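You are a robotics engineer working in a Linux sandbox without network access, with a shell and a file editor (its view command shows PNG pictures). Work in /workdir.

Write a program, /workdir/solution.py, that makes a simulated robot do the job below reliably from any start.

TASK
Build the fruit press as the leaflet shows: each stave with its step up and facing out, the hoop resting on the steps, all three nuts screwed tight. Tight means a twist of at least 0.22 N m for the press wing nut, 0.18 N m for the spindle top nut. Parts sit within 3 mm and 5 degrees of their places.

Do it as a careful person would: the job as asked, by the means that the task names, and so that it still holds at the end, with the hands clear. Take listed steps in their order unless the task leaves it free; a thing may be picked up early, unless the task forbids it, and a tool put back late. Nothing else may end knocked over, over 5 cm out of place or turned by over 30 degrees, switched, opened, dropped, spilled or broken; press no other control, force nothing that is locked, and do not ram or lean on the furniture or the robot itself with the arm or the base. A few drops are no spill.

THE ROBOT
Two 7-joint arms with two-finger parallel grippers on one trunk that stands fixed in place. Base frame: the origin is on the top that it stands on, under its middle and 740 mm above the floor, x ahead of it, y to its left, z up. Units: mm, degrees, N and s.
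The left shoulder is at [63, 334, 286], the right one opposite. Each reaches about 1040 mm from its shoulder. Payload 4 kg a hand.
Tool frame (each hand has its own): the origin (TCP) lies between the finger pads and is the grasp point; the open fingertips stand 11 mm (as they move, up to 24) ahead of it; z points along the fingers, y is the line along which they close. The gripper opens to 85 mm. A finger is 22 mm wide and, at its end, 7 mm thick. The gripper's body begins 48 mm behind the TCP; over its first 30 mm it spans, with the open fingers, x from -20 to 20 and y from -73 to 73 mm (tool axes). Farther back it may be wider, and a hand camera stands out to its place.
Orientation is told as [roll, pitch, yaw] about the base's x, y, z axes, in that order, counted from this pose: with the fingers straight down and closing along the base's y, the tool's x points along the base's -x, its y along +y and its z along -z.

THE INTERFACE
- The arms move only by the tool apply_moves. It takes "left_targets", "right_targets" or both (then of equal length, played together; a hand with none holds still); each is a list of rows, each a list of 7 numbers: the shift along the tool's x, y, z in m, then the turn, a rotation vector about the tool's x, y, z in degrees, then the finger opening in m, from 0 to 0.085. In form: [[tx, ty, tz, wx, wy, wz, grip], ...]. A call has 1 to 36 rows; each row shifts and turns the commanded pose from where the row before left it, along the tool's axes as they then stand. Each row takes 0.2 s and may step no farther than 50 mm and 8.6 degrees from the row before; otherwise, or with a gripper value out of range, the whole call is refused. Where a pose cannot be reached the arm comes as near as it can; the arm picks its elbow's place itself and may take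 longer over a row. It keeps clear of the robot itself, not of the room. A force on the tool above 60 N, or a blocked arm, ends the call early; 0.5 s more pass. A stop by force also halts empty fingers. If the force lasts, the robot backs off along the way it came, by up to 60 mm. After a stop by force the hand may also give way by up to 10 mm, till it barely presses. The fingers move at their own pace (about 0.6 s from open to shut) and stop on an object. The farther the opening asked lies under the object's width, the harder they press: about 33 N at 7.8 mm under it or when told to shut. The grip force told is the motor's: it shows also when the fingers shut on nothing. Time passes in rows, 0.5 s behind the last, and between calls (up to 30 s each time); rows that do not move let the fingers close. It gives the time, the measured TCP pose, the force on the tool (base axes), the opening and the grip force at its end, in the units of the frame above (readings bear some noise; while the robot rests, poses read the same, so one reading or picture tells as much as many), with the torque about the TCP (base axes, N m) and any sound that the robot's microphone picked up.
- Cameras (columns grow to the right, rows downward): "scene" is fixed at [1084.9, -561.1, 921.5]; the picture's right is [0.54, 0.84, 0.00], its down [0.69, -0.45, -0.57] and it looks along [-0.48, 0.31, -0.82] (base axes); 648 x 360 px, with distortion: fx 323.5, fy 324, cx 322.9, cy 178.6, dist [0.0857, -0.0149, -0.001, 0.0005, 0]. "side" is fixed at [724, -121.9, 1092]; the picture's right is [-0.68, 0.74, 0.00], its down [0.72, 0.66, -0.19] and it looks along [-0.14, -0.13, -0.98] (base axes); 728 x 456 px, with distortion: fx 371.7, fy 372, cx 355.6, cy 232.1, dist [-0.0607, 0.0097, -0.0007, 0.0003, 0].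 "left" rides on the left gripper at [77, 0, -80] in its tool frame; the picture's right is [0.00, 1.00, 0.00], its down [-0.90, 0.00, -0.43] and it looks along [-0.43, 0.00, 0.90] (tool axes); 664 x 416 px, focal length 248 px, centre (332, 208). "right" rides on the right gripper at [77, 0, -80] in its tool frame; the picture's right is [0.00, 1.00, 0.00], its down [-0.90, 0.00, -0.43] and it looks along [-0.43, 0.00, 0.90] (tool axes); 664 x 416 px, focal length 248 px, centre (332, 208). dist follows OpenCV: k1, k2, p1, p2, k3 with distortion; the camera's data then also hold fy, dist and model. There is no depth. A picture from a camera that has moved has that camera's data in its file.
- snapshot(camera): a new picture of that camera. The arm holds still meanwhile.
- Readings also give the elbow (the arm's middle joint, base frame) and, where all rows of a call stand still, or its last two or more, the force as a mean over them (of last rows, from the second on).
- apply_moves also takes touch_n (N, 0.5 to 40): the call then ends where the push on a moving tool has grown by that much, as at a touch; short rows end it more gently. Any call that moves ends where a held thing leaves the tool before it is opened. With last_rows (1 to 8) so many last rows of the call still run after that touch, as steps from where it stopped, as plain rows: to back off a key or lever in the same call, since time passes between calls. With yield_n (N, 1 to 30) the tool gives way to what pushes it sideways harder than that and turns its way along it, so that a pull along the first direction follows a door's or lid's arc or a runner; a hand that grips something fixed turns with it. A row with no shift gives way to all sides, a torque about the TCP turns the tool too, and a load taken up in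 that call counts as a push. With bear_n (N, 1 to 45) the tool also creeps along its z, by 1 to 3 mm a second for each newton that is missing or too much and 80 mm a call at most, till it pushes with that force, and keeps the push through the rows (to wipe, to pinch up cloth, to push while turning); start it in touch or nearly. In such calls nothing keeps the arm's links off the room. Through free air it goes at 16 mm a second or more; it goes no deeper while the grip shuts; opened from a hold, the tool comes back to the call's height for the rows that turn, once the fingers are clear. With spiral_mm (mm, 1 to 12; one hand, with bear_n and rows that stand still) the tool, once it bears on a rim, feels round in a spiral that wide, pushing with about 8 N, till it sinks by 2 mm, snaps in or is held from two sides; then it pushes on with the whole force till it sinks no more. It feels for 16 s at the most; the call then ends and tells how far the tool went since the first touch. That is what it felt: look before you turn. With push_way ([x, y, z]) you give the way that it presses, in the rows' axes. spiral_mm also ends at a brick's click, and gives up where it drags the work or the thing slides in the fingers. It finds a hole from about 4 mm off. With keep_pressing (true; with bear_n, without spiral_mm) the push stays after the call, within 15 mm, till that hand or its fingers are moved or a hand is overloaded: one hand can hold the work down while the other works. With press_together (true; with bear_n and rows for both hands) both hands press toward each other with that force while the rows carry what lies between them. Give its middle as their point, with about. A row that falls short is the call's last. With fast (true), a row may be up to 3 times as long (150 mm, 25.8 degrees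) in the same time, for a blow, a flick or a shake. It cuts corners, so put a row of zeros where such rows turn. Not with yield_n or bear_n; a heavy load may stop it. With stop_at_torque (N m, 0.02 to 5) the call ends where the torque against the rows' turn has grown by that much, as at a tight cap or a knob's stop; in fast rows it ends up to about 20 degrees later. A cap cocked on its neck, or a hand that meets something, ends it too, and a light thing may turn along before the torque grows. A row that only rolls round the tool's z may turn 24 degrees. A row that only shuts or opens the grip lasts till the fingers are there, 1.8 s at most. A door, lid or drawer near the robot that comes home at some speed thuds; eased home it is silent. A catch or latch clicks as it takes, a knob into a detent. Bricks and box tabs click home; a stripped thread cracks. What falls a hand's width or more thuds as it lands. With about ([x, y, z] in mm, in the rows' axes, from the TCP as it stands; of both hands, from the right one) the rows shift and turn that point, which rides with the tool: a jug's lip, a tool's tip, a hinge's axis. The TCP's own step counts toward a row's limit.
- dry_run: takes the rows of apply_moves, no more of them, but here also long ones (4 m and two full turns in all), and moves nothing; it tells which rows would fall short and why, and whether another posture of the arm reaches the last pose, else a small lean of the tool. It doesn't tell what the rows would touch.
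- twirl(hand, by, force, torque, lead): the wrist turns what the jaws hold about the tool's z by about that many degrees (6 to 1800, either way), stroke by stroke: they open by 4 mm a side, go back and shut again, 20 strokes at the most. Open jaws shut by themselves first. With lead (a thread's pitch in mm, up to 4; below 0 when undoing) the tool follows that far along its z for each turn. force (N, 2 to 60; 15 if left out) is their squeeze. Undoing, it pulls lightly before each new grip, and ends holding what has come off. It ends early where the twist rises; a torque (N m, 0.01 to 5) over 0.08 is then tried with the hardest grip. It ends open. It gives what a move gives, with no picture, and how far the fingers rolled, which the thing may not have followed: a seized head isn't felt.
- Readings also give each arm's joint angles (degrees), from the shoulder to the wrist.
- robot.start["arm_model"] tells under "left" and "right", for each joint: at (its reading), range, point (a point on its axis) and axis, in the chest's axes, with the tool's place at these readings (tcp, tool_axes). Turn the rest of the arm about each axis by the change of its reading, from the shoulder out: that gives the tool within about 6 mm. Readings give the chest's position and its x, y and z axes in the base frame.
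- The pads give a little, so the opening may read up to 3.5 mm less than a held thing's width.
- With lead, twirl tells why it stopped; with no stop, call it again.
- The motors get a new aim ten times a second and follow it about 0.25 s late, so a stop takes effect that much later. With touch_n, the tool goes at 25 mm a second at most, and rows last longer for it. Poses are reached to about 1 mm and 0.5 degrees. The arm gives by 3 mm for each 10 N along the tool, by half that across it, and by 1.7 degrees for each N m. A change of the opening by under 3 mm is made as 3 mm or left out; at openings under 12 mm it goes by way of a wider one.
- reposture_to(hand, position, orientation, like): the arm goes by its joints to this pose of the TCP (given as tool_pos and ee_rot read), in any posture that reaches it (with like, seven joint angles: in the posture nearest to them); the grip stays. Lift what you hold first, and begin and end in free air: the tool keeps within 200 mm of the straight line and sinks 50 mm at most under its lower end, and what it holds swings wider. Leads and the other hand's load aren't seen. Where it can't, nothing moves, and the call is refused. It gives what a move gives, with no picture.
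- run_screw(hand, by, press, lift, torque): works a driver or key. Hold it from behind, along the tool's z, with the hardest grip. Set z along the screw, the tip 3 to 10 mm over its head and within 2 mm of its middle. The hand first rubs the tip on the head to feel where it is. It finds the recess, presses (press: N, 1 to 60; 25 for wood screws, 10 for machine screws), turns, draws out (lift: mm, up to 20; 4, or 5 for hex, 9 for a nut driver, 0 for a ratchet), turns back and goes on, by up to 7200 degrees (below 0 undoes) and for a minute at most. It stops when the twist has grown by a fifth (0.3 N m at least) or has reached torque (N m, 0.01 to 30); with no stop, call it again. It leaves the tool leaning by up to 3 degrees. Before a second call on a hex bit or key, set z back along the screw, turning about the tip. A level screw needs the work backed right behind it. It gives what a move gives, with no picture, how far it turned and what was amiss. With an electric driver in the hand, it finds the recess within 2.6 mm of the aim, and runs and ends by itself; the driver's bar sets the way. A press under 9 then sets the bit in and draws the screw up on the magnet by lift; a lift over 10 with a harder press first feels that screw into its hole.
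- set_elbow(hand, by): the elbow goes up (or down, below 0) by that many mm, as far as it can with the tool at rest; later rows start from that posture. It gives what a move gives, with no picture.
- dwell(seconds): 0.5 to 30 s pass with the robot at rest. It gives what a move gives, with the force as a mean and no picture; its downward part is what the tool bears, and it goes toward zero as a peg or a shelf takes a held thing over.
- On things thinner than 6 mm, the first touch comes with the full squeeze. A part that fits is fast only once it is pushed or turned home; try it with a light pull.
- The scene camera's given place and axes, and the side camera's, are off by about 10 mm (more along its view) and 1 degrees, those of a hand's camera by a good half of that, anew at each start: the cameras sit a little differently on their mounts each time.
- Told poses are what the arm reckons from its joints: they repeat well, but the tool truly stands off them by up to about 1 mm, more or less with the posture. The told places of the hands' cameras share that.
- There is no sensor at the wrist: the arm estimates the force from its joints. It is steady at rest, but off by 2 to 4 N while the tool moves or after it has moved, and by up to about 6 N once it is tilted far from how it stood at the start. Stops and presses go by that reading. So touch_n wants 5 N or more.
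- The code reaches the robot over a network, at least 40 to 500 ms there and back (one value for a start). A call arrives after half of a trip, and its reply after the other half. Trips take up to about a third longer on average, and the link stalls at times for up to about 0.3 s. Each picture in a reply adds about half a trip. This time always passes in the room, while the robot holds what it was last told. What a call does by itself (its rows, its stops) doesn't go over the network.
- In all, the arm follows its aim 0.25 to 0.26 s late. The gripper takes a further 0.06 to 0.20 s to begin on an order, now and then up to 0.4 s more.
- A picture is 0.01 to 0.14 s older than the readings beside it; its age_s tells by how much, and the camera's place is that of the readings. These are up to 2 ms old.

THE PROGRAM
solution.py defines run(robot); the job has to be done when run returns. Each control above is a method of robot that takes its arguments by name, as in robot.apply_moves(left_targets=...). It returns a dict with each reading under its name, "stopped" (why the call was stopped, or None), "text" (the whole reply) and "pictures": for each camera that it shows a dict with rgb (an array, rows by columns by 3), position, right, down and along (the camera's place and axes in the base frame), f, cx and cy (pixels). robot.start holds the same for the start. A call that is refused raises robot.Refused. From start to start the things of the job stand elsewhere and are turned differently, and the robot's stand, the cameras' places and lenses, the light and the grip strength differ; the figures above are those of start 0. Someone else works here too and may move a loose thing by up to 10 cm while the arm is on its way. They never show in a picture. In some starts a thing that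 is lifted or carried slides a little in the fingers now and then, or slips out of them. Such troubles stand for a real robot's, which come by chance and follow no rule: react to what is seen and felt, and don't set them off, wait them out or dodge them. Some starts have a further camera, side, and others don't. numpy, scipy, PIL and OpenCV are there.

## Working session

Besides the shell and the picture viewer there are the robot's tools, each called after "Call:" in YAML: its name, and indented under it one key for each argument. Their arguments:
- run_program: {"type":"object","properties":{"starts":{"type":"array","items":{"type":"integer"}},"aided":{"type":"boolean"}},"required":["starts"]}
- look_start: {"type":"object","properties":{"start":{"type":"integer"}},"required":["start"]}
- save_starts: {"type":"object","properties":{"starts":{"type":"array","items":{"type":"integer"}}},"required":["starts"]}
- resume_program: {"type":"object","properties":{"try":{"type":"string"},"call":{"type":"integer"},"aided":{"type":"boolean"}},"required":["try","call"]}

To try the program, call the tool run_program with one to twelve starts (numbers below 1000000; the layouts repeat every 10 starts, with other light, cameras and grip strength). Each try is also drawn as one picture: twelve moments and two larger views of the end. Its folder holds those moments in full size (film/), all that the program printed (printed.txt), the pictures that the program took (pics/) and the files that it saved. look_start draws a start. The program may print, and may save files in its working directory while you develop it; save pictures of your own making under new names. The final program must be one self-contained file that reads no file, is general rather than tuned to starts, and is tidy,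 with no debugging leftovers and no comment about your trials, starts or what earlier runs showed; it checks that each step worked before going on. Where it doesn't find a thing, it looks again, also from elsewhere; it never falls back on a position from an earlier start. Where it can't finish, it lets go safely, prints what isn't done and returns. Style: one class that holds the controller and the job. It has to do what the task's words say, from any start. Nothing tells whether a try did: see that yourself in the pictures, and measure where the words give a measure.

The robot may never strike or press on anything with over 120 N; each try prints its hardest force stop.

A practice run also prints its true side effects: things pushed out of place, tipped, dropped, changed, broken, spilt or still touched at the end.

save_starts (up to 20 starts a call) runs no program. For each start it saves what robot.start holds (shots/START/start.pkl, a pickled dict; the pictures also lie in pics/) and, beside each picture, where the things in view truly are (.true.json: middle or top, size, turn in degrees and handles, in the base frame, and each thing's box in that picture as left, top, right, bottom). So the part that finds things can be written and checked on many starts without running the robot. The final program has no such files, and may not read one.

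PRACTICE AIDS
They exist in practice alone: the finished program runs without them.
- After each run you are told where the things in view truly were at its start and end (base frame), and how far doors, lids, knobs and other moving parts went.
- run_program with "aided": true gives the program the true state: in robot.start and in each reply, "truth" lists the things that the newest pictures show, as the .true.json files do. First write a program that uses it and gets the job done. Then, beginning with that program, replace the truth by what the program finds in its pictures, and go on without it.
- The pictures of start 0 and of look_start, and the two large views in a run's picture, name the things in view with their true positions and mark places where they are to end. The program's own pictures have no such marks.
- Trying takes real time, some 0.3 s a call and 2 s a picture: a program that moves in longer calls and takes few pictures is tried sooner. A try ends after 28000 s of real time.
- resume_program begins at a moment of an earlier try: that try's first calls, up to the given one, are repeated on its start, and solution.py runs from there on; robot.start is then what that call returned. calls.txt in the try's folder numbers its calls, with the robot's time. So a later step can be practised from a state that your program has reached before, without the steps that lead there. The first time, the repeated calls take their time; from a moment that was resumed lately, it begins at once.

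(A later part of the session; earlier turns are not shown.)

```bash
cd /workdir; cat src/c_vision.py src/d_arm.py
```

```text
# ---------------------------------------------------------------- pictures
#
# A view holds a picture, its camera's pose (x right, y down, z along the view),
# its lens, and a mask of the pixels that the robot's own fingers leave free.

# The share of a shape's edges that has to show: of a thing that is expected there, of one that is sought,
# and to end the search.
SEEN, FOUND, CLEAR = 0.25, 0.33, 0.45


def make_view(picture, mount=np.eye(4), table=None):
    rgb = picture["rgb"]
    told = frame(picture["position"], picture["along"], picture["right"])
    lab = cv2.cvtColor(rgb.astype(np.float32) / 255, cv2.COLOR_RGB2Lab)
    return Record(rgb=rgb, lab=cv2.GaussianBlur(lab, (0, 0), 0.6), told=told, pose=told @ mount,
                  focal=np.array([picture["f"], picture.get("fy", picture["f"])]),
                  centre=np.array([picture["cx"], picture["cy"]]) - 0.5,
                  dist=np.asarray(picture.get("dist", np.zeros(5)), float),
                  free=np.ones(rgb.shape[:2], np.uint8), slopes={}, table=table)


def project(view, points):
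    local = place(inverse(view.pose), points)
    flat = local[..., :2] / np.maximum(local[..., 2:], 1.0)
    if view.dist.any():
        r2 = np.minimum((flat ** 2).sum(axis=-1, keepdims=True), 2.0)
        flat = flat * (1 + view.dist[0] * r2 + view.dist[1] * r2 ** 2)
    return np.where(local[..., 2:] > 1, flat * view.focal + view.centre, -1e4)


def sample(image, pixels, smooth=cv2.INTER_LINEAR):
    """The image at these pixels, zero outside."""
    flat = pixels.reshape(-1, 2).astype(np.float32)
    padded = np.zeros((len(flat) // 1024 + 1, 1024, 2), np.float32)
    padded.reshape(-1, 2)[:len(flat)] = np.clip(flat, -100, 5000)
    values = cv2.remap(image, padded, None, smooth)
    return values.reshape(-1, *image.shape[2:])[:len(flat)].reshape(pixels.shape[:-1] + image.shape[2:])


def in_sight(view, pixels, border=3):
    size = np.array(view.free.shape[::-1])
    inside = ((pixels > border) & (pixels < size - 1 - border)).all(axis=-1)
    return inside & (sample(view.free, pixels, cv2.INTER_NEAREST) > 0)


def edge_pixels(view, points, ways):
    """Pixels of edge points, and the normals of the edges there."""
    pixels = project(view, points)
    along = unit(project(view, points + 0.2 * ways) - pixels)
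    return pixels, np.stack([-along[..., 1], along[..., 0]], axis=-1)


def find_edges(view, pixels, normals, reach):
    """Offset along each normal to the likeliest edge within reach pixels, and its contrast."""
    steps = np.arange(-2 * np.ceil(reach) - 3, 2 * np.ceil(reach) + 4) / 2
    along = np.stack([normals[:, 1], -normals[:, 0]], axis=1)
    scan = pixels[:, None] + steps[:, None] * normals[:, None]
    profile = sum(sample(view.lab, scan + k * along[:, None], cv2.INTER_CUBIC) for k in (-1, 0, 1)) / 3
    slope = np.linalg.norm(profile[:, 2:] - profile[:, :-2], axis=2)
    before, middle, after = slope[:, :-2], slope[:, 1:-1], slope[:, 2:]
    steps = steps[2:-2]
    peak = (middle >= before) & (middle > after) & in_sight(view, scan[:, 2:-2])
    merit = np.where(peak, np.sqrt(middle) * np.exp(-(steps / reach) ** 2), 0)
    best = np.arange(len(pixels)), merit.argmax(axis=1)
    a, b, c = before[best], middle[best], after[best]
    offset = steps[best[1]] + 0.25 * np.clip((c - a) / np.maximum(2 * b - a - c, 1e-6), -1, 1)
    return offset, np.where(merit[best] > 0, b, 0)


def fit(s, T, views, spread, reaches=(8, 5, 3, 2, 1.5, 1.5), others=(), axes=None):
    """Move the shape from pose T till its edges lie on those in the views.

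    spread is how far the pose may be off, along and about the axes of the pose `axes`
    (by default the shape's own); 0 holds that freedom fixed. The result has the pose, the
    share of its edge points that found an edge (less for a shape that others mostly hide), and their number.
    """
    spread = np.asarray(spread, float)
    axes = T if axes is None else axes
    grip = inverse(axes) @ T
    x = np.zeros(6)

    def pose(x):
        return axes @ shift(*x[:3] * spread[:3]) @ turn(x[3:] * spread[3:]) @ grip

    for reach in reaches:
        now, slopes, offsets, contrasts = pose(x), [], [], []
        nudged = [pose(x + 1e-3 * e) for e in np.eye(6)]
        for view in views:
            points, ways = visible_edges(s, now, view.pose[:3, 3], others)
            pixels, normals = edge_pixels(view, place(now, points), ways @ now[:3, :3].T)
            seen = in_sight(view, pixels)
            points, pixels, normals = points[seen], pixels[seen], normals[seen]
            offset, contrast = find_edges(view, pixels, normals, reach)
            slopes.append(np.stack([((project(view, place(n, points)) - pixels) * normals).sum(axis=1) / 1e-3
                                    for n in nudged], axis=1))
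            offsets.append(offset)
            contrasts.append(contrast)
        slope, offset, contrast = map(np.concatenate, (slopes, offsets, contrasts))
        count = len(offset)
        if count < 8:
            return Record(pose=T, share=0.0, count=count)
        trust = contrast ** 2 / (contrast ** 2 + 3.0 ** 2)
        step = np.zeros(6)
        for scale in (0.6, 0.4, 0.3, 0.3):
            weight = trust / (1 + ((offset - slope @ step) / (scale * reach)) ** 2) ** 2
            normal = slope.T * weight @ slope + np.eye(6)
            step = np.linalg.solve(normal, slope.T @ (weight * offset) - x)
        x = x + step
        hits = np.sum(trust * np.exp(-((offset - slope @ step) / 0.8) ** 2))
    unhidden = sum(in_sight(view, project(view, place(now, visible_edges(s, now, view.pose[:3, 3])[0]))).sum()
                   for view in views if others)
    return Record(pose=pose(x), share=float(hits / max(count, 0.45 * unhidden, 40)), count=count)


def slope_map(view, blur):
    """Per pixel, the products of the colour slopes, scaled so that a clear edge counts 1."""
    if blur not in view.slopes:
        gx, gy = (cv2.Sobel(view.lab, cv2.CV_32F, *d, scale=0.125) for d in ((1, 0), (0, 1)))
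        xx, xy, yy = ((a * b).sum(axis=2) for a, b in ((gx, gx), (gx, gy), (gy, gy)))
        products = np.dstack([xx - yy, 2 * xy]) * (view.free / (xx + yy + 3.0 ** 2))[..., None]
        view.slopes[blur] = cv2.GaussianBlur(products.astype(np.float32), (0, 0), blur) * np.float32(1 + 0.6 * blur)
    return view.slopes[blur]


def in_the_way(others, views, centre, radius):
    """Those of the shapes and poses that may hide a ball from these views."""
    sight = np.concatenate([np.linspace((*centre, radius), (*view.pose[:3, 3], 0), 30) for view in views])
    return [(s, T) for s, T in others if gaps_to(s, T, sight[None], 8)[0] < 8]


def sweep(s, poses, shifts, views, blur, others=()):
    """Score each pose at each shift by how well the shape's edges run along those in the views."""
    scores = np.zeros((len(poses), len(shifts)))
    for i, T in enumerate(poses):
        total = 1e-6
        for view in views:
            points, ways = visible_edges(s, T, view.pose[:3, 3], others, most=130)
            points = place(T, points)
            _, n = edge_pixels(view, points, ways @ T[:3, :3].T)
            pixels = project(view, points + shifts[:, None])
            doubled = np.c_[n[:, 0] ** 2 - n[:, 1] ** 2, 2 * n[:, 0] * n[:, 1]]
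            scores[i] += (sample(slope_map(view, blur), pixels) * doubled).sum(axis=(1, 2))
            total = total + in_sight(view, pixels).sum(axis=1) + 20
        scores[i] /= total
    return scores


def likeliest(fits):
    return max(fits, key=lambda result: result.share)


def search(s, poses, shifts, views, blur, spread, others=(), keep=6, axes=np.eye(4)):
    """The best fit from among the best of these poses and shifts."""
    middle, size = (hulls(s).low + hulls(s).high) / 2, distance(hulls(s).low, hulls(s).high) / 2
    others = in_the_way(others, views, place(poses[0], middle), size + np.abs(shifts).max())
    scores = sweep(s, poses, shifts, views, blur, others)
    results = []
    for i in np.argsort(-scores.max(axis=1))[:keep]:
        T = shift(*shifts[scores[i].argmax()]) @ poses[i]
        pivot = frame(place(T, middle), axes[:3, 2], axes[:3, 0])
        results.append(fit(s, T, views, spread, (2.5 * blur, 1.7 * blur, 3, 2, 1.5), others, pivot))
    return likeliest(results)


# A colour is told by the limits of log(red / green), log(green / blue) and log(brightness),
# each less that of the table top in the same camera.
COLOURS = {
    "red": ((0.3, 3), (-0.5, 0.25), (-3, 1)),
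    "oak": ((0.07, 0.45), (0.16, 0.55), (-1.7, 0.3)),
    "brass": ((-0.3, 0.45), (0.52, 4), (-2, 1)),
    "blue": ((-0.5, -0.1), (-0.45, -0.1), (-1.2, 0.3)),
    "iron": ((-0.24, 0), (-0.28, -0.03), (-2.5, -0.45)),
    "black": ((-0.6, 0.05), (-0.6, 0.05), (-5, -0.75)),
    "white": ((-0.25, -0.06), (-0.25, -0.06), (-0.3, 1))}


def shades(rgb):
    return np.log(rgb + np.float32(4)) @ np.array([(1, 0, 1 / 3), (-1, 1, 1 / 3), (0, -1, 1 / 3)], np.float32)


def table_shade(views):
    """The shade of the table top, which is most of what is bright in front of the robot."""
    pixels = [project(view, grid(330, 15) + 330 * X) for view in views]
    seen = np.concatenate([shades(sample(view.rgb, p))[in_sight(view, p)] for view, p in zip(views, pixels)])
    return np.median(seen[seen[:, 2] > np.median(seen[:, 2]) - 0.15], axis=0)


def colour_map(view, colour):
    """For each pixel, from 0 to 1, whether it has this colour."""
    low, high = np.array(COLOURS[colour], np.float32).T
    shade = shades(cv2.GaussianBlur(view.rgb, (0, 0), 0.7)) - view.table
    return np.clip(np.minimum(shade - low, high - shade).min(axis=2) / 0.06 + 0.5, 0, 1)


def altered(view, **changes):
    return Record(**{**vars(view), "slopes": {}, **changes})


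def favouring(view, colour):
    """The view, with the edges that touch this colour counting most in a sweep."""
    near = cv2.dilate(cv2.blur(colour_map(view, colour), (3, 3)), np.ones((7, 7)))
    return altered(view, free=view.free * (0.25 + 0.75 * near))


def uncovered(view, solids):
    """The view's free pixels, less those that these solids cover."""
    free = view.free.copy()
    for solid in solids:
        pixels = project(view, solid)
        pixels = pixels[pixels[:, 0] > -1e4]
        if len(pixels) > 2:
            cv2.fillConvexPoly(free, cv2.convexHull(np.int32(np.round(pixels))), 0)
    return cv2.erode(free, np.ones((3, 3)))


def sightings(thing, views, area, heights, known):
    """Points in the area where the views agree on the thing's colour, which no known thing accounts for."""
    step = max(thing.girth / 5, np.ptp(area[:, :2], axis=0).max() / 260)
    plane = np.dstack(np.meshgrid(*[np.arange(v.min(), v.max(), step) for v in area.T[:2]], 0))
    width = 2 * round(thing.girth / step) + 1
    disc = cv2.GaussianBlur(np.pad(cv2.getStructuringElement(cv2.MORPH_ELLIPSE, (width, width)), 2) * 1.0, (0, 0), 1)
    colours = [colour_map(view, thing.colour) for view in views]
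    solids = [(place(t.pose, solid), t.colour == thing.colour) for t in known for solid in t.shape.solids]
    layers = []
    for z in heights:
        covers = [solid if alike else np.maximum(solid, (-1e4, -1e4, z)) for solid, alike in solids
                  if alike or solid[:, 2].max() > z + 3]
        sums = np.zeros((*plane.shape[:2], 3))
        for view, colour in zip(views, colours):
            free = uncovered(view, covers)
            seen = sample(np.dstack([colour * free, free]), project(view, plane + z * Z))
            seen = cv2.filter2D(seen, -1, disc / disc.sum(), borderType=cv2.BORDER_CONSTANT)
            sums += np.dstack([seen, np.sqrt(np.maximum(seen[..., 0] * seen[..., 1], 0))])
        agreed = (sums[..., 2] / (sums[..., 1] + 0.3)) ** 2
        around = cv2.blur(agreed, (3 * width, 3 * width), borderType=cv2.BORDER_REPLICATE)
        layers.append(agreed - around if thing.tumbles else agreed)
    merit, best = np.max(layers, axis=0) * (outside(area, plane) < 0), np.argmax(layers, axis=0)
    peaks = np.argwhere((merit == ndimage.maximum_filter(merit, width)) & (merit > max(0.02, 0.12 * merit.max())))
    return [plane[i, j] + heights[best[i, j]] * Z for i, j in sorted(peaks, key=lambda peak: -merit[tuple(peak)])]


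def match(thing, s, point, turns, views, others):
    """The best fit of the thing's shape s, in one of these turns, with the middle of its colour near the point."""
    views = [view for view in views if in_sight(view, project(view, point + grid(thing.girth, thing.girth))).any()]
    poses = [shift(*point) @ R @ shift(*-thing.middle) for R in turns]
    if not views:
        return Record(pose=poses[0], share=0.0, count=0)
    pixel = np.median([distance(view.pose[:3, 3], point) / view.focal[0] for view in views])
    doubt = 0.4 * thing.girth + 4 * pixel + 3
    blur = int(np.clip(round(max(doubt / 7, thing.radius / 20) / pixel), 2, 4))
    step = 1.6 * blur * pixel
    if thing.tumbles:
        shifts, spread = grid(doubt, step, both_ways(0, max(1.5 * step, 0.3 * thing.girth))), (4, 4, 4, 8, 8, 8)
    else:
        poses, shifts, spread = [lifted(T, -T[2, 3]) for T in poses], grid(thing.girth, step), (9, 9, 0, 0, 0, 4)
    best = search(s, poses, shifts, [favouring(view, thing.colour) for view in views], blur, spread, others)
    rivals = [fit(s, best.pose @ T, views, spread, (3, 2, 1.5), others, shift(*point)) for T in thing.lookalikes]
    best = likeliest([best, *rivals])
    if thing.tumbles:
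        core = np.array([[(*place(best.pose, solid.mean(axis=0)), 0) for solid in s.solids]])
        depth = -min([core[0, :, 2].min(), *(gaps_to(other, T, core, 1)[0] for other, T in others)])
        best.share *= np.clip(1 - depth / 12, 0.4, 1)
    return best


# ---------------------------------------------------------------- arms and hands

HANDS = ("right", "left")
OTHER = dict(zip(HANDS, HANDS[::-1]))
DOWN = np.diag([-1.0, 1.0, -1.0, 1.0])
CAMERA = frame([77, 0, -80], [-0.43, 0, 0.90], Y)
WIDE = 85.0
NEAREST, FARTHEST = 258.0, 722.0
UNSEEN_HEIGHT = 290.0


def make_arm(start, hand):
    """The arm's joint points, joint axes and tool pose with all joints at zero."""
    model = start["arm_model"][hand]
    chest = frame(start["chest position"], start["chest axes"][2], start["chest axes"][0])
    arm = Record(points=place(chest, model["point"]), axes=unit(model["axis"]) @ chest[:3, :3].T,
                 tool=chest @ frame(model["tcp"], model["tool_axes"][2], model["tool_axes"][0]))
    tools, points, axes = arm_chain(arm, -np.array([model["at"]]))
    return Record(points=points[0], axes=axes[0], tool=tools[0], limits=np.array(model["range"]),
                  wrist=place(inverse(tools[0]), points[0, 5]))


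def arm_chain(arm, postures):
    """Tool poses, joint points and joint axes for rows of joint angles."""
    angles = np.radians(postures)[..., None, None]
    cross = np.cross(np.eye(3), arm.axes[:, None])
    links = np.tile(np.eye(4), (len(postures), 7, 1, 1))
    links[..., :3, :3] += np.sin(angles) * cross + (1 - np.cos(angles)) * (cross @ cross)
    links[..., :3, 3] = arm.points - np.einsum("njab,jb->nja", links[..., :3, :3], arm.points)
    for j in range(1, 7):
        links[:, j] = links[:, j - 1] @ links[:, j]
    points, axes = (np.einsum("njab,jb->nja", links[..., :3, :3], v) for v in (arm.points, arm.axes))
    return links[:, 6] @ arm.tool, points + links[..., :3, 3], axes


def follow(arm, postures, goals, rounds=2):
    """Postures that reach the goals with the least joint motion, as the robot chooses them."""
    for _ in range(rounds):
        tools, points, axes = arm_chain(arm, postures)
        left = goals[:, :3, :3] @ tools[:, :3, :3].transpose(0, 2, 1)
        error = np.c_[(goals - tools)[:, :3, 3] / 1000, (left - left.transpose(0, 2, 1))[:, [2, 0, 1], [1, 2, 0]] / 2]
        slopes = np.dstack([np.cross(axes, tools[:, None, :3, 3] - points) / 1000, axes])
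        normal = slopes.transpose(0, 2, 1) @ slopes + 1e-5 * np.eye(6)
        postures = postures + np.degrees(slopes @ np.linalg.solve(normal, error[..., None]))[..., 0]
    return postures


def track(arm, posture, way):
    postures = []
    for goal in way:
        posture = follow(arm, posture[None], goal[None])[0]
        postures.append(posture)
    return np.array(postures)


def stretch(arm, tools):
    """From the shoulder to the wrist, for each tool pose."""
    return tools[:, :3, :3] @ arm.wrist + tools[:, :3, 3] - arm.points[1]


def elbow_up(arm, tools):
    """The postures that reach these tool poses with the elbow at its highest."""
    def zyz(R):
        return np.degrees(np.c_[np.arctan2(R[:, 1, 2], R[:, 0, 2]), np.arccos(np.clip(R[:, 2, 2], -1, 1)),
                                np.arctan2(R[:, 2, 1], -R[:, 2, 0])])

    upper, fore = distance(arm.points[3], arm.points[1]), distance(arm.points[5], arm.points[3])
    out = stretch(arm, tools)
    span = np.clip(np.linalg.norm(out, axis=1), upper - fore + 1, upper + fore - 1)
    lift = np.degrees(np.arccos((upper ** 2 + span ** 2 - fore ** 2) / (2 * upper * span)))
    bend = np.degrees(np.arccos((span ** 2 - upper ** 2 - fore ** 2) / (2 * upper * fore)))
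    lean = np.degrees(np.arctan2(np.hypot(out[:, 0], out[:, 1]), out[:, 2])) - lift
    slew = np.degrees(np.arctan2(out[:, 1], out[:, 0]))
    forearm = Rotation.from_euler("ZY", np.c_[slew, lean + bend], degrees=True).as_matrix()
    wrist = zyz(forearm.transpose(0, 2, 1) @ tools[:, :3, :3] @ arm.tool[:3, :3].T)
    senses = np.sign(arm.axes.sum(axis=1))
    return follow(arm, np.c_[slew, lean, 0 * slew, bend, wrist] * senses, tools)


def leeway(arm, postures):
    """Degrees that each posture keeps from the joints' ends, from reaching backward and from singular postures."""
    ends = np.minimum(postures - arm.limits[:, 0], arm.limits[:, 1] - postures) * (1, 1, 1, 2, 1, 1.5, 1)
    slew, lean, swivel, elbow, _, wrist, _ = postures.T
    return np.min([ends.min(axis=1), 120 - np.abs(slew), 105 - np.abs(swivel), elbow - 10, wrist - 12,
                   np.hypot(lean, np.abs(swivel) - 90) - 15], axis=0)


def within_reach(arm, tools, nearest, farthest):
    """The poses, slid level toward or away from the shoulder till the arm reaches them."""
    out = stretch(arm, tools)
    flat = np.hypot(out[:, 0], out[:, 1])
    least, most = (np.sqrt(np.maximum(r ** 2 - out[:, 2] ** 2, 170 ** 2)) for r in (nearest, farthest))
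    tools = tools.copy()
    tools[:, :2, 3] += out[:, :2] * (np.clip(flat, least, most) / flat - 1)[:, None]
    return tools


def arm_balls(arm, postures):
    """Balls along the upper arm and the forearm, for each posture."""
    points = arm_chain(arm, postures)[1]
    shares = np.linspace(0.2, 1, 9)[:, None]
    centres = np.hstack([points[:, [a]] + shares * (points[:, [b]] - points[:, [a]]) for a, b in ((1, 3), (3, 5))])
    return np.dstack([centres, np.full(centres.shape[:2], 52.0)])


def fingertip(gap):
    """How far the fingertips stand ahead of the TCP; they swing forward as they shut."""
    return np.sqrt(57.5 ** 2 - (gap / 2 - 5.7) ** 2) - 33


def hand_balls(gap):
    """Balls that fill the gripper, its camera and the wrist, in the tool's frame."""
    def fill(radius, xs, a, b, count):
        return [(x, y, z, radius) for x in xs for y, z in np.linspace(a, b, count)]

    y, tip = gap / 2, fingertip(gap)
    finger = np.array(
        fill(0.5, (-10.5, 0, 10.5), (y + 0.5, tip - 0.5), (y + 6, tip - 0.5), 2)
        + fill(3.25, (-7.75, 0, 7.75), (y + 3.25, tip - 3.25), (y + 3.25, tip - 35), 7)
        + fill(3.5, (-7.5, 0, 7.5), (y + 7, tip - 9), (y + 10, tip - 35), 5)
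        + fill(7, (-7, 7), (y + 12, tip - 40), (y + 25, tip - 51), 3)
        + fill(7, (-5, 5), (y + 25, tip - 51), (55 + gap / 12, -63 - gap / 3.5), 5)
        + fill(6.5, (-13, 0, 13), (y + 7.6, tip - 44.5), (13, -77), 6)
        + fill(10, (-10, 10), (8, -68), (45, -72), 4)
        + fill(22, (-9, 9), (0, -100), (20, -100), 2))
    body = (fill(43, (0,), (0, -128), (0, -310), 7) + fill(43, (45,), (0, -148), (0, -165), 2)
            + fill(26, (50, 83), (0, -104), (0, -104), 1) + fill(20, (-37,), (0, -98), (0, -118), 2))
    return np.vstack([finger, finger * (1, -1, 1, 1), body])


def outline_balls(s, spacing=7.0):
    """Small balls over a shape's corners, edges and rods."""
    rods = [np.linspace(cone[[0, 1, 2, 6]], cone[[3, 4, 5, 7]], 8)[1:-1] for cone in s.cones if cone[6] < 14]
    points = np.vstack([corners(s), s.edges[:, 0]])
    points = points[np.unique(np.round(points / spacing), axis=0, return_index=True)[1]]
    return np.vstack([np.c_[points, np.full(len(points), 1.0)], *rods])


def mask_fingers(view, gap):
    """Mark the pixels of a hand camera's view that its own gripper covers."""
    balls = hand_balls(gap)
    centres = place(view.told @ inverse(CAMERA), balls[:, :3])
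    depths = place(inverse(view.pose), centres)[:, 2]
    for pixel, depth, ball in zip(project(view, centres), depths, balls):
        if ball[3] < 15 and depth > 15:
            cv2.circle(view.free, np.int32(np.round(pixel)), int(view.focal[0] * (ball[3] + 1.8) / depth + 1), 0, -1)


def pad_shape():
    """The edges of the wide open finger pads that the hand's own camera sees, in the tool's frame."""
    inner, near, far, tip, root = 43.05, 10.7, -11.3, 12.1, -25.5
    side = [(near, inner + y, z) for y, z in ((1.5, tip - 3.1), (6.75, tip - 3.1), (6.75, root), (1.5, root))]
    lines = [*zip(side, side[1:] + side[:1]), ((8, inner, tip), (-8.5, inner, tip)),
             ((far, inner, tip - 6), (far, inner, root + 1)), ((far, inner, root), (far, inner + 4, root))]
    edges = np.concatenate([line(a, b, X, X, 1.0)[1:-1] for a, b in lines])
    return shape(np.concatenate([edges, edges * (1, -1, 1)]), solids=box(1, 1, root - 2, root - 1).solids)


def find_mount(view):
    """How a hand camera sits off its told place, judged by where it sees the open fingers."""
    view, pads = altered(view, pose=CAMERA, free=np.ones_like(view.free)), pad_shape()
    depths = [shift(*depth * CAMERA[:3, 2]) for depth in range(-39, 40, 3)]
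    shifts = grid(20, 1.5) @ CAMERA[:3, :3].T
    depth, across = divmod(sweep(pads, depths, shifts, [view], 2).argmax(), len(shifts))
    pose = shift(*shifts[across]) @ depths[depth]
    for reaches in ((5, 3, 2, 1.5), (1.5, 1.2)):
        pose = fit(pads, pose, [view], (3, 3, 3, 1, 1, 1), reaches).pose
    return inverse(CAMERA) @ inverse(pose) @ CAMERA


def middle_pose(poses):
    return shift(*np.median([T[:3, 3] for T in poses], axis=0)) @ turn(np.median([*map(rotation_vector, poses)], axis=0))


def trim_mount(mount, views, scene):
    """The mount, turned about the finger pads till the views agree with the scene's shape."""
    pads, errors, weights = shift(z=-7), [], []
    for view in views:
        axes = view.told @ inverse(CAMERA) @ pads
        result = fit(scene, np.eye(4), [view], (0, 0, 0, 0.3, 0.3, 0.3), (3, 2, 1.5), axes=axes)
        errors.append(rotation_vector(inverse(axes) @ result.pose @ axes))
        weights.append(result.share * result.count + 1e-6)
    error = about(pads[:3, 3], turn(np.average(errors, axis=0, weights=weights)))
    return inverse(CAMERA) @ inverse(error) @ CAMERA @ mount


def overview_poses(arm, slew):
    """Tool poses from which the hand's camera sees the table from high above, the inmost two first."""
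    side, poses = -np.sign(arm.points[1, 1]), []
    for azimuth, radius, roll, slant in ((55, 480, -70, 0), (55, 470, 80, 0), (25, 560, 0, 20), (-5, 430, 80, 0),
                                         (20, 400, 0, -15), (-5, 450, -70, 0)):
        out = heading(side * (azimuth + slew))
        eye = arm.points[1] * (1, 1, 0) + radius * out + 490 * Z
        poses.append(frame(eye, np.tan(np.radians(slant)) * out - Z, heading(bearing(out) + side * roll - 90)))
    return within_reach(arm, np.array(poses) @ inverse(CAMERA), 300, 700)


def rest_pose(arm):
    azimuth = 35 * np.sign(arm.points[1, 1])
    return shift(*arm.points[1, :2], 400) @ turn(Z, azimuth) @ shift(400) @ turn(Z, 180) @ DOWN


def rest_posture(arm):
    return elbow_up(arm, rest_pose(arm)[None])


def stroke(tool):
    """From this tool pose half a turn to the right, and back to the middle of it."""
    return [tool @ turn(Z, angle) for angle in (90, 180, 90)]
```

```bash
cd /workdir; cat src/d_grips.py; sed -n 1,300p src/e_control.py
```

```text
# ---------------------------------------------------------------- the things, and how to know, hold and fit them

LIFT = 30.0


def make_thing(name, s, colour=None, middle=(0, 0, 0), girth=0, rests=(), tumbles=(), lookalikes=()):
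    """A thing on the table.

    Its colour shows within `girth` of the point `middle`. It mostly lies in one of the turns
    `rests`, and after a fall in any of `tumbles`; `lookalikes` are turns that change its looks but little.
    While it has a carrier, it rides along at the pose `berth` in the carrier's frame.
    """
    return Record(name=name, shape=s, colour=colour, middle=np.array(middle, float), girth=girth, rests=rests,
                  tumbles=tumbles, lookalikes=[about(middle, R) for R in lookalikes], pose=None, carrier=None,
                  berth=None, radius=np.linalg.norm(corners(s)[:, :2], axis=1).max())


def make_part(thing, grips, twins, stands, seat, first_touch, lift, cradles=(), torque=0.0, rack=None, berth=None):
    """A thing that goes into the press, at the pose `seat` in the base's frame.

    It is brought `lift` above its seat and meets the press `first_touch` above it; a nut is tightened
    to `torque`. Its twins are the turns that leave it as it was, its stands the ways to set it down on
    the table, its cradles the places on the rack where it lies without rolling. Leads are poses
    where it may lie, and it is `sure` while its pose needs no closer look.
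    """
    vars(thing).update(grips=grips, twins=np.array([about(thing.middle, R) for R in twins]), cradles=cradles,
                       stands=[grounded(thing.shape, T) for T in stands], seat=seat, first_touch=first_touch,
                       lift=lift, torque=torque, tight=not torque, carrier=rack, berth=berth, leads=[], sure=bool(rack))
    return thing


def pinches(centre, closing, approach, width, tilts, bites, slides=(0,), spare=7.0, steepest=180, cost=0.0):
    """Grips across `closing`, tilted about it, whose fingertips pass the centre by each bite.

    A grip holds the tool's pose in the part's frame. Deep grips amid the pads cost least.
    Those tilted by no more than `steepest` are final: they will do for fitting the part.
    """
    grips = []
    for tilt, bite, slide, side in product(tilts, bites, slides, (1, -1)):
        z = turn(closing, tilt)[:3, :3] @ approach
        x = np.cross(side * closing, z)
        grips.append(Record(pose=frame(np.add(centre, (bite - fingertip(width)) * z + slide * x), z, x), width=width,
                            opening=min(width + 2 * spare, WIDE),
                            cost=cost + (max(bites) - bite) / (np.ptp(bites) + 2) * 2 + abs(slide) * 0.15,
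                            final=abs(tilt) <= steepest and (steepest > 0 or slide == 0)))
    return grips


def combined(first, then):
    return [B @ A for A, B in product(first, then)]


def leans(axis, *angles):
    return [turn(axis, angle) for angle in angles]


def make_fixtures():
    return [make_thing("base", base_shape(), "red", (0, 0, 30), 90, spun(10), lookalikes=leans(Z, 180)),
            make_thing("rack", rack_shape(), "blue", (0, -5, MAT_TOP), 135, spun(8)),
            make_thing("mat", box(270, 280, 0, MAT_TOP, step=6), "blue", (0, 0, MAT_TOP), 135, spun(5, 180)),
            make_thing("leaflet", leaflet_shape(), "white", (0, 76, 132), 150, spun(6))]


def make_ring():
    thing = make_thing("ring", ring_shape(), "iron", (0, 0, 12), 62, spun(9, 180), attitudes(20, spun(20, 180)),
                       spun(36, 180)[1:])
    grips = [grip for a in range(36, 145, 9) for grip in pinches(
        51.5 * heading(a) + 11 * Z, heading(a), -Z, 22, both_ways(0, 10, 18, 26, 34), (8, 6, 4, 2), spare=9)]
    return make_part(thing, grips, spun(180), spun(30, 180), shift(z=PAN_FLOOR), POST_TOP - PAN_FLOOR, 190)


def make_stave(rack, berth):
    lying = combined(combined(spun(90, 180), leans(X, 90)), spun(10, 180))
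    thing = make_thing("stave", stave_shape(), "oak", (0, 0, 51), 22, spun(15, 180) + lying,
                       attitudes(15, spun(45, 180)), [turn(axis, 180) for axis in (X, Y, Z)])
    grips = pinches((0, 0, 80), Y, -Z, 12, both_ways(0, 8, 16, 24, 32), (22, 14, 7), both_ways(0, 4), spare=6)
    for closing, width in ((X, 24), (Y, 12)):
        grips += pinches((0, 0, 66), closing, -Z, width, both_ways(45, 60), (5, 2), both_ways(0, 7), 6, -1, 2)
    return make_part(thing, grips, spun(360), spun(30), None, RING_HEIGHT, 110, rack=rack, berth=berth)


def make_hoop():
    thing = make_thing("hoop", tube(52, 55.8, 0, HOOP_HEIGHT), "red", (0, 0, HOOP_HEIGHT / 2), 60, spun(360),
                       attitudes(15, spun(360)))
    grips = pinches((53.5, 0, 22), X, -Z, 4, both_ways(0, 10, 20, 30, 40), (16, 10, 6, 3), steepest=20)
    return make_part(thing, grips, combined(spun(20), leans(X, 0, 180)), spun(360), shift(z=PAN_FLOOR + STAVE_STEP),
                     STAVE_HEIGHT - STAVE_STEP, 95)


def make_plunger():
    thing = make_thing("plunger", plunger_shape(), "oak", (0, 0, 15), 39, spun(360), attitudes(12, spun(360)))
    grips = (pinches((0, 0, 82), Y, -Z, 26, both_ways(0, 15, 30, 40, 50, 60), (14, 9), spare=6, steepest=15)
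             + pinches((0, 0, 50), Y, -Z, 26, both_ways(45, 60, 75), (12, 7), steepest=-1, cost=2))
    return make_part(thing, grips, spun(20), spun(360), shift(z=PAN_FLOOR), STAVE_STEP + HOOP_HEIGHT, 185)


def make_beam(rack):
    thing = make_thing("beam", beam_shape(), "oak", (0, 0, 8), 40, combined(leans(X, 0, 90, -90), spun(6, 180)),
                       attitudes(20, spun(15, 180)))
    grips = [grip for closing in (X, Y)
             for grip in pinches((0, 0, 66), closing, -Z, 10, both_ways(0, 10, 20, 30), (4.5,), spare=10)]
    grips += pinches((0, 0, 42), X, -Z, 16.2, both_ways(45, 60, 75), (9, 5), steepest=-1, cost=2)
    return make_part(thing, grips, spun(180), [], shift(z=POST_SHOULDER), 36, 55, [RACK_REST], 0, rack, RACK_REST)


def make_wing_nut(x):
    thing = make_thing("wing nut", wing_nut_shape(), "brass", (0, 0, 10), 16,
                       combined(leans(X, 90), spun(20)) + spun(20, 180), attitudes(20, spun(20, 180)))
    wing_tips = pinches((0, 0, 15.5), X, -Z, 42, range(-170, 181, 10), (9, 6, 4, 2.5), both_ways(0, 4, 7.5), steepest=0)
    hub_faces = pinches((0, 0, 5.5), Z, -Y, 11, range(-50, 51, 10), (-2, -3.6, -5), both_ways(0, 4, 7), 5, -1, 3)
    hub_sides = pinches((0, 0, 5.5), Y, -Z, 17.6, range(-150, 181, 30), (4, 1), spare=6, steepest=-1, cost=3)
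    cradles = [shift(*slot[:2, 3], RAIL_TOP + 6.3) @ lean @ turn(Z, 90) @ shift(z=-5.5)
               for slot in RACK_SLOTS for lean in leans(Y, 90, -90)]
    return make_part(thing, wing_tips + hub_faces + hub_sides, spun(180),
                     combined(leans(X, *both_ways(0, 18, 90)), spun(30, 180)), shift(x, 0, POST_SHOULDER + BEAM_HEIGHT),
                     POST_TOP - POST_SHOULDER - BEAM_HEIGHT, 45, cradles, 0.35)


def make_bar():
    thing = make_thing("bar", bar_shape(), "red", (0, 0, BAR_HEIGHT / 2), 15,
                       combined(combined(leans(X, 0, 90), leans(Y, 0, 14, -14)), spun(10, 180)),
                       combined(combined(leans(X, 0, 45, 90, 135), leans(Y, 0, 12, 24, 36, 48)), spun(10)))
    grips = (pinches((0, 0, 6), Y, -Z, 27.6, both_ways(0, 15, 30), (4, 2))
             + pinches((0, 9, 6), X, -Z, 27.6, (-30, -45, -60), (4, 2, 0), both_ways(0, 4, 7), 6, -1, 2))
    return make_part(thing, grips, combined(spun(180), leans(X, 0, 180)), spun(30, 180),
                     shift(z=POST_SHOULDER + SQUARE_FOOT), SPINDLE_TOP - SQUARE_FOOT, 45)


def make_top_nut():
    lying = combined(leans(X, 90), spun(20))
    thing = make_thing("top nut", top_nut_shape(), "black", (0, 0, 10.5), 13, spun(360) + lying,
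                       attitudes(20, spun(360)), leans(X, 180))
    grips = pinches((0, 0, 10.5), Y, -Z, 27, range(-165, 181, 15), (5.5, 3, 0.5), both_ways(0, 3, 7), steepest=0)
    return make_part(thing, grips, spun(30), spun(360) + combined(leans(X, 15, 90), spun(60)),
                     shift(z=POST_SHOULDER + SQUARE_FOOT + BAR_HEIGHT),
                     SPINDLE_TOP - SQUARE_FOOT - BAR_HEIGHT, 45, torque=0.3)


def is_round(part):
    return len(part.twins) > 10


def turning_grip(nut):
    return min((grip for grip in nut.grips if grip.final), key=lambda grip: grip.pose[2, 3])


def middle_of(thing, pose=None):
    return place(thing.pose if pose is None else pose, thing.middle)


def settled(part, pose):
    """The pose, made level and set on the surface beneath where it very nearly is so."""
    if is_round(part) and abs(pose[2, 2]) < 0.9:
        pose = frame(pose[:3, 3], pose[:3, 2], np.cross(Z, pose[:3, 2]))
    axis = max((*pose[:3, :3].T, *-pose[:3, :3].T), key=lambda axis: axis[2])
    if angle_between(axis, Z) < 2.5:
        pose = about(middle_of(part, pose), turn(swing(axis, Z))) @ pose
    foot = corners(part.shape, pose)[:, 2].min()
    surface = min((0, MAT_TOP, BLOCK_TOP, RAIL_TOP, PAN_FLOOR), key=lambda z: abs(z - foot))
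    return lifted(pose, surface - foot) if foot < 0 or abs(surface - foot) < 2.5 else pose


# ---------------------------------------------------------------- the controller and the job

class FruitPress:
    """Drives the robot, keeps track of where every thing lies, and builds the press.

    A step that goes wrong raises RuntimeError, after which the part is looked for and tried again.
    """

    def __init__(self, robot):
        self.robot = robot
        self.readings = robot.start
        self.arms = {hand: make_arm(robot.start, hand) for hand in HANDS}
        self.aims = {hand: self.tool(hand) for hand in HANDS}
        self.openings = dict.fromkeys(HANDS, WIDE)
        self.mounts = {hand: find_mount(make_view(robot.start["pictures"][hand])) for hand in HANDS}
        self.tables, self.dead_ends = {}, {hand: [] for hand in HANDS}
        self.hand, self.held, self.floor = "right", None, 0.0
        self.base, self.rack, self.mat, self.leaflet = self.fixtures = make_fixtures()
        self.ring = make_ring()
        self.staves = [make_stave(self.rack, berth) for berth in RACK_SLOTS]
        self.upper_parts = [make_hoop(), make_plunger(), make_beam(self.rack), make_wing_nut(-POST_X),
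                            make_wing_nut(POST_X), make_bar(), make_top_nut()]
        self.parts = [self.ring, *self.staves, *self.upper_parts]
        stand = make_thing("robot", stand_shape(self.arms.values()))
        stand.pose = np.eye(4)
        self.things = [stand, *self.fixtures, *self.parts]

    # ------------------------------------------------------------ readings and plain moves

    def reading(self, name, hand=None):
        return np.array(self.readings[f"{hand or self.hand}_{name}"], float)

    def tool(self, hand=None):
        roll, pitch, yaw = self.reading("ee_rot", hand)
        return shift(*self.reading("tool_pos", hand)) @ turn(Z, yaw) @ turn(Y, pitch) @ turn(X, roll) @ DOWN

    @property
    def aim(self):
        return self.aims[self.hand]

    @property
    def arm(self):
        return self.arms[self.hand]

    def call(self, control, **arguments):
        try:
            reply = getattr(self.robot, control)(**arguments)
        except self.robot.Refused as refusal:
            raise RuntimeError(f"the robot refused: {refusal}") from refusal
        if "right_tool_pos" in reply:
            self.readings = reply
            if self.held:
                self.held.pose = self.tool() @ self.held.in_hand
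        return reply

    def play(self, way, openings=None, **options):
        """Send the tool through these poses, one a row. Tells whether all rows ran."""
        openings = np.broadcast_to(self.openings[self.hand] if openings is None else openings, len(way))
        start = self.aim
        steps = [inverse(A) @ B for A, B in zip([start, *way], way)]
        rows = [[*map(float, S[:3, 3] / 1000), *map(float, rotation_vector(S)), float(opening) / 1000]
                for S, opening in zip(steps, openings)]
        for first in range(0, len(rows), 36):
            reply = self.call("apply_moves", **{f"{self.hand}_targets": rows[first:first + 36]}, **options)
            last = min(first + 36, len(rows)) - 1
            self.aims[self.hand], self.openings[self.hand] = way[last], float(openings[last])
            if reply["stopped"] or "out of reach" in reply["text"]:
                self.aims[self.hand] = tool = self.tool()
                if "on the row's line" in reply["text"]:
                    line = through(start, way, stride=0.25, angle=0.25)
                    self.aims[self.hand] = min(line, key=lambda T: sum(apart(T, tool)))
                return False
        return True

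    def slide(self, *poses, speed=120.0, **options):
        """Straight through these poses, at this many mm a second."""
        return self.play(through(self.aim, poses, stride=speed / 5), **options)

    def rise(self, height):
        return self.slide(within_reach(self.arm, lifted(self.aim, height)[None], NEAREST, FARTHEST)[0])

    def set_fingers(self, opening):
        return self.play([self.aim], opening)

    def squeeze(self, width):
        """Shut the fingers hard on a thing of this width. Tells whether they hold it."""
        return self.set_fingers(max(width - 11, 0)) and self.gripping(width)

    def gripping(self, width):
        return self.reading("finger_force") > 10 and -min(4.5, width - 1.5) < self.reading("finger_gap") - width < 2.5

    # ------------------------------------------------------------ keeping clear

    def gaps(self, balls, ignore=(), enough=20.0):
        """For each set of balls, its least distance to the table and the things on it."""
        gaps = np.minimum((balls[..., 2] - balls[..., 3]).min(axis=1) - self.floor, enough)
        for thing in self.things:
            if thing.pose is not None and not any(thing is t for t in (self.held, *ignore)):
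                gaps = np.minimum(gaps, gaps_to(thing.shape, thing.pose, balls, enough))
        return gaps

    def load_balls(self):
        """The working hand and what it holds, in the tool's frame."""
        balls = hand_balls(self.reading("finger_gap"))
        if self.held:
            balls = np.vstack([balls, place_balls(self.held.in_hand[None], outline_balls(self.held.shape))[0]])
        return balls

    def arm_gaps(self, hand, postures):
        """How far the arm keeps from the things, and arm and hand from the other arm, once that is idle."""
        def arm_and_hand(arm, postures):
            outline = np.array([(0, 0, z, 75) for z in (-40, -150, -250)] + [(60, 0, -130, 55)], float)
            return np.hstack([arm_balls(arm, postures), place_balls(arm_chain(arm, postures)[0], outline)])

        other = self.arms[OTHER[hand]]
        idle = self.reading("joint angles", OTHER[hand])[None] if hand == self.hand else rest_posture(other)
        mine = arm_and_hand(self.arms[hand], postures)
        between = [np.linalg.norm(mine[..., :3] - ball[:3], axis=2) - mine[..., 3] - ball[3]
                   for ball in arm_and_hand(other, idle)[0]]
        return np.minimum(self.gaps(mine[:, 2:18], enough=30), np.min(between, axis=(0, 2)))

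    def find_route(self, goal, then=(), swivel=np.inf):
        """A clear way of rows to the goal and on through `then`, that ends with the elbow swivelled no farther."""
        def clear(way):
            poses = through(start, way, stride=14, angle=4)
            away = (np.linalg.norm(poses[:, None, :2, 3] - ends[:, :2, 3], axis=2)
                    + 60 * np.linalg.norm(poses[:, None, :3, :3] - ends[:, :3, :3], axis=(2, 3)))
            return (self.gaps(place_balls(poses, balls)) >= np.minimum(margins + 0.2 * away, 14).min(axis=1)).all()

        arm, start, balls, posture = self.arm, self.aim, self.load_balls(), self.reading("joint angles")
        ends = np.array([start, goal])
        spans = np.linalg.norm(stretch(arm, ends), axis=1)
        margins = np.clip(self.gaps(place_balls(ends, balls)) - 1.5, (-np.inf, -1), 8)
        least_leeway = min(4, leeway(arm, posture[None])[0] - 1)
        least_gap = min(8, self.arm_gaps(self.hand, posture[None])[0] - 6)
        detours = [(ends[:, 2, 3].max() + rise, aside) for aside in (0, 120, -120) for rise in (0, 45, 90, 140, 200, 270)]
        for (height, aside), long_way in product([(None, 0), *detours], (False, True)):
            if height is None:
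                way = blend(start, goal, long_way=long_way)
            else:
                A, B = (lifted(T, height - T[2, 3]) for T in ends)
                level_leg = blend(A, B, long_way=long_way)
                bow = np.sin(np.linspace(0, np.pi, len(level_leg) + 1)[1:, None])
                level_leg[:, :3, 3] += aside * bow * unit(np.cross(Z, B[:3, 3] - A[:3, 3]))
                way = np.concatenate([blend(start, A), level_leg, blend(B, goal)])
            way = within_reach(arm, way, min(NEAREST + 15, *spans), max(FARTHEST - 15, *spans))
            way = through(start, [*way[:-1], goal], stride=48, angle=8.4)
            postures = track(arm, posture, [*way, *through(goal, [goal, *then])])
            if (leeway(arm, postures).min() > least_leeway and abs(postures[-1, 2]) < swivel
                    and self.arm_gaps(self.hand, postures).min() > least_gap and clear(way)):
                return way
        return None

    def swing_to(self, posture):
        """Go by the joints to this posture, if that way is clear."""
        postures = np.linspace(self.reading("joint angles"), posture, 40)
        tools = arm_chain(self.arm, postures)[0]
        if (leeway(self.arm, postures[-1:])[0] < 5 or self.arm_gaps(self.hand, postures).min() < 8
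                or self.gaps(place_balls(tools, self.load_balls()), enough=30).min() < 25):
            return False
        goal = tools[-1]
        angles = Rotation.from_matrix((goal @ DOWN)[:3, :3]).as_euler("ZYX", degrees=True)[::-1]
        try:
            reply = self.call("reposture_to", hand=self.hand, position=goal[:3, 3].tolist(),
                              orientation=angles.tolist(), like=posture.tolist())
        except RuntimeError:
            return False
        self.aims[self.hand] = goal if max(apart(goal, self.tool())) < 2 else self.tool()
        if reply["stopped"]:
            raise RuntimeError("the arm was stopped on its way")
        return True

    def raised(self, pose, height):
        """The pose, raised to this height at least and well within the arm's reach."""
        return within_reach(self.arm, lifted(pose, max(0, height - pose[2, 3]))[None], 300, 690)[0]

    def travel(self, goal, opening=None, then=()):
        """Go to the goal through free air, in a posture from which the poses `then` can be reached."""
        def swing_above_goal(height):
            last, *back = [*then[::-1], goal, self.raised(goal, height)]
            return self.swing_to(track(self.arm, elbow_up(self.arm, last[None])[0], through(last, back))[-1])

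        if max(apart(self.aim, self.tool())) > 3:
            self.aims[self.hand] = self.tool()
        if opening is not None and opening < self.openings[self.hand]:
            self.set_fingers(opening)
        way = self.find_route(goal, then, 35 if len(then) else 55)
        for height, swivel in ((150, 35), (250, 45), (340, 60), (420, 90)):
            if way is None and not any(swing_above_goal(h) for h in (180, 260, 340, 420)):
                up = self.find_route(self.raised(self.aim, height))
                if up is not None and not self.play(up):
                    raise RuntimeError("the hand was stopped on its way")
            if way is None:
                way = self.find_route(goal, then, swivel)
        if way is None:
            self.dead_ends[self.hand] += then[:1]
            raise RuntimeError("found no clear way for the hand")
        if not self.play(way):
            raise RuntimeError("the hand was stopped on its way")
        if opening is not None and opening > self.openings[self.hand]:
            self.set_fingers(opening)

    def change_to(self, hand):
        """Put the working hand out of the way and go on with this one."""
        if hand != self.hand:
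            self.travel(rest_pose(self.arm))
            self.swing_to(rest_posture(self.arm)[0])
            self.hand = hand

    # ------------------------------------------------------------ keeping track of the things

    def riders(self, thing):
        return [rider for rider in self.parts if rider.carrier is thing]

    def loaded(self, thing):
        """The shape of the thing and all that rides on it."""
        riders = [moved(rider.shape, rider.berth) for rider in self.riders(thing)]
        return join(thing.shape, *riders) if riders else thing.shape

    def set_pose(self, thing, pose):
        thing.pose = pose
        if thing.carrier:
            thing.berth = inverse(thing.carrier.pose) @ pose
        for rider in self.riders(thing):
            rider.pose = None if pose is None else pose @ rider.berth

    def known(self, thing):
        """All else whose place is known."""
        return [t for t in self.things if t.pose is not None and t is not thing and t.carrier is not thing]

    def others(self, thing):
        return [(t.shape, t.pose) for t in self.known(thing)]

    def outline(self, things, margin):
        """Points that ring these things at this distance, seen from above."""
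        points = np.vstack([corners(thing.shape, thing.pose)[:, :2] for thing in things])
        return (points[ConvexHull(points).vertices, None] + circle(margin, 8)).reshape(-1, 2)

    def refit(self, thing, views, spread, reaches=(5, 3, 2, 1.5), axes=None):
        """Bring the thing's pose in line with these views. Tells whether they show it there."""
        result = fit(self.loaded(thing), thing.pose, views, spread, reaches, self.others(thing), axes)
        if result.share > SEEN:
            self.set_pose(thing, result.pose)
        return result.share > SEEN

    # ------------------------------------------------------------ looking and finding

    def look(self):
        picture = self.call("snapshot", camera=self.hand)["pictures"][self.hand]
        view = make_view(picture, self.mounts[self.hand], self.tables.get(self.hand))
        mask_fingers(view, self.reading("finger_gap"))
        return view

    def viewpoints(self, hand, point, eyes, views):
        """Tool poses that put the hand's camera at these eyes, each with its merit, the best first."""
        arm = self.arms[hand]
        tools = np.array([frame(eye, point - eye, heading(a)) for eye in eyes for a in range(0, 360, 30)])
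        tools = tools @ turn(X, -6) @ inverse(CAMERA)
        spans = np.linalg.norm(stretch(arm, tools), axis=1)
        tools = tools[(tools[:, 2, 2] < -0.45) & (spans > NEAREST + 10) & (spans < FARTHEST)]
        if not len(tools):
            return []
        postures = elbow_up(arm, tools)
        sides = unit((tools @ CAMERA)[:, :3, 3] - point)
        merit = 40 * sides[:, 2] - 0.06 * np.abs(postures - self.reading("joint angles", hand)).sum(axis=1)
        for view in views:
            merit -= 60 * np.maximum(0.6 - np.linalg.norm(sides - unit(view.pose[:3, 3] - point), axis=1), 0)
        clear = ((leeway(arm, postures) > 12) & (self.arm_gaps(hand, postures) > 20)
                 & (self.gaps(place_balls(tools, hand_balls(WIDE)), enough=30) > 25))
        return [Record(hand=hand, pose=tools[i], merit=merit[i] - (0 if hand == self.hand else 25))
                for i in sorted(np.nonzero(clear)[0], key=lambda i: -merit[i])[:3]]

    def peek(self, thing, point, reach, views=()):
        """Look at this point of the thing from about this far, and from another side than these views did."""
        sides = np.array([turn(heading(a), slant)[:3, 2] for a in range(0, 360, 30) for slant in (8, 22, 36, 50)])
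        for eyes in (point + factor * reach * sides for factor in (1, 1.3, 1.7, 2.2)):
            for s, T in self.others(thing):
                free = [not hidden(s, T, eye, point[None])[0] for eye in eyes]
                eyes = eyes[free] if sum(free) > 3 else eyes
            places = [place for hand in HANDS for place in self.viewpoints(hand, point, eyes, views)]
            for place in sorted(places, key=lambda place: -place.merit):
                try:
                    self.change_to(place.hand)
                    self.travel(place.pose, WIDE)
                    return self.look()
                except RuntimeError as setback:
                    print(f"Looking from elsewhere: {setback}.")
        raise RuntimeError("found no place to look from")

    def two_views(self, thing, point, reach):
        first = self.peek(thing, point, reach)
        return [first, self.peek(thing, point, reach, [first])]

    def overview(self, count, slew):
        """Pictures from high above, taken clear of whatever may stand on the table."""
        self.travel(self.raised(self.aim, 400))
        self.floor, views = UNSEEN_HEIGHT, []
        try:
```

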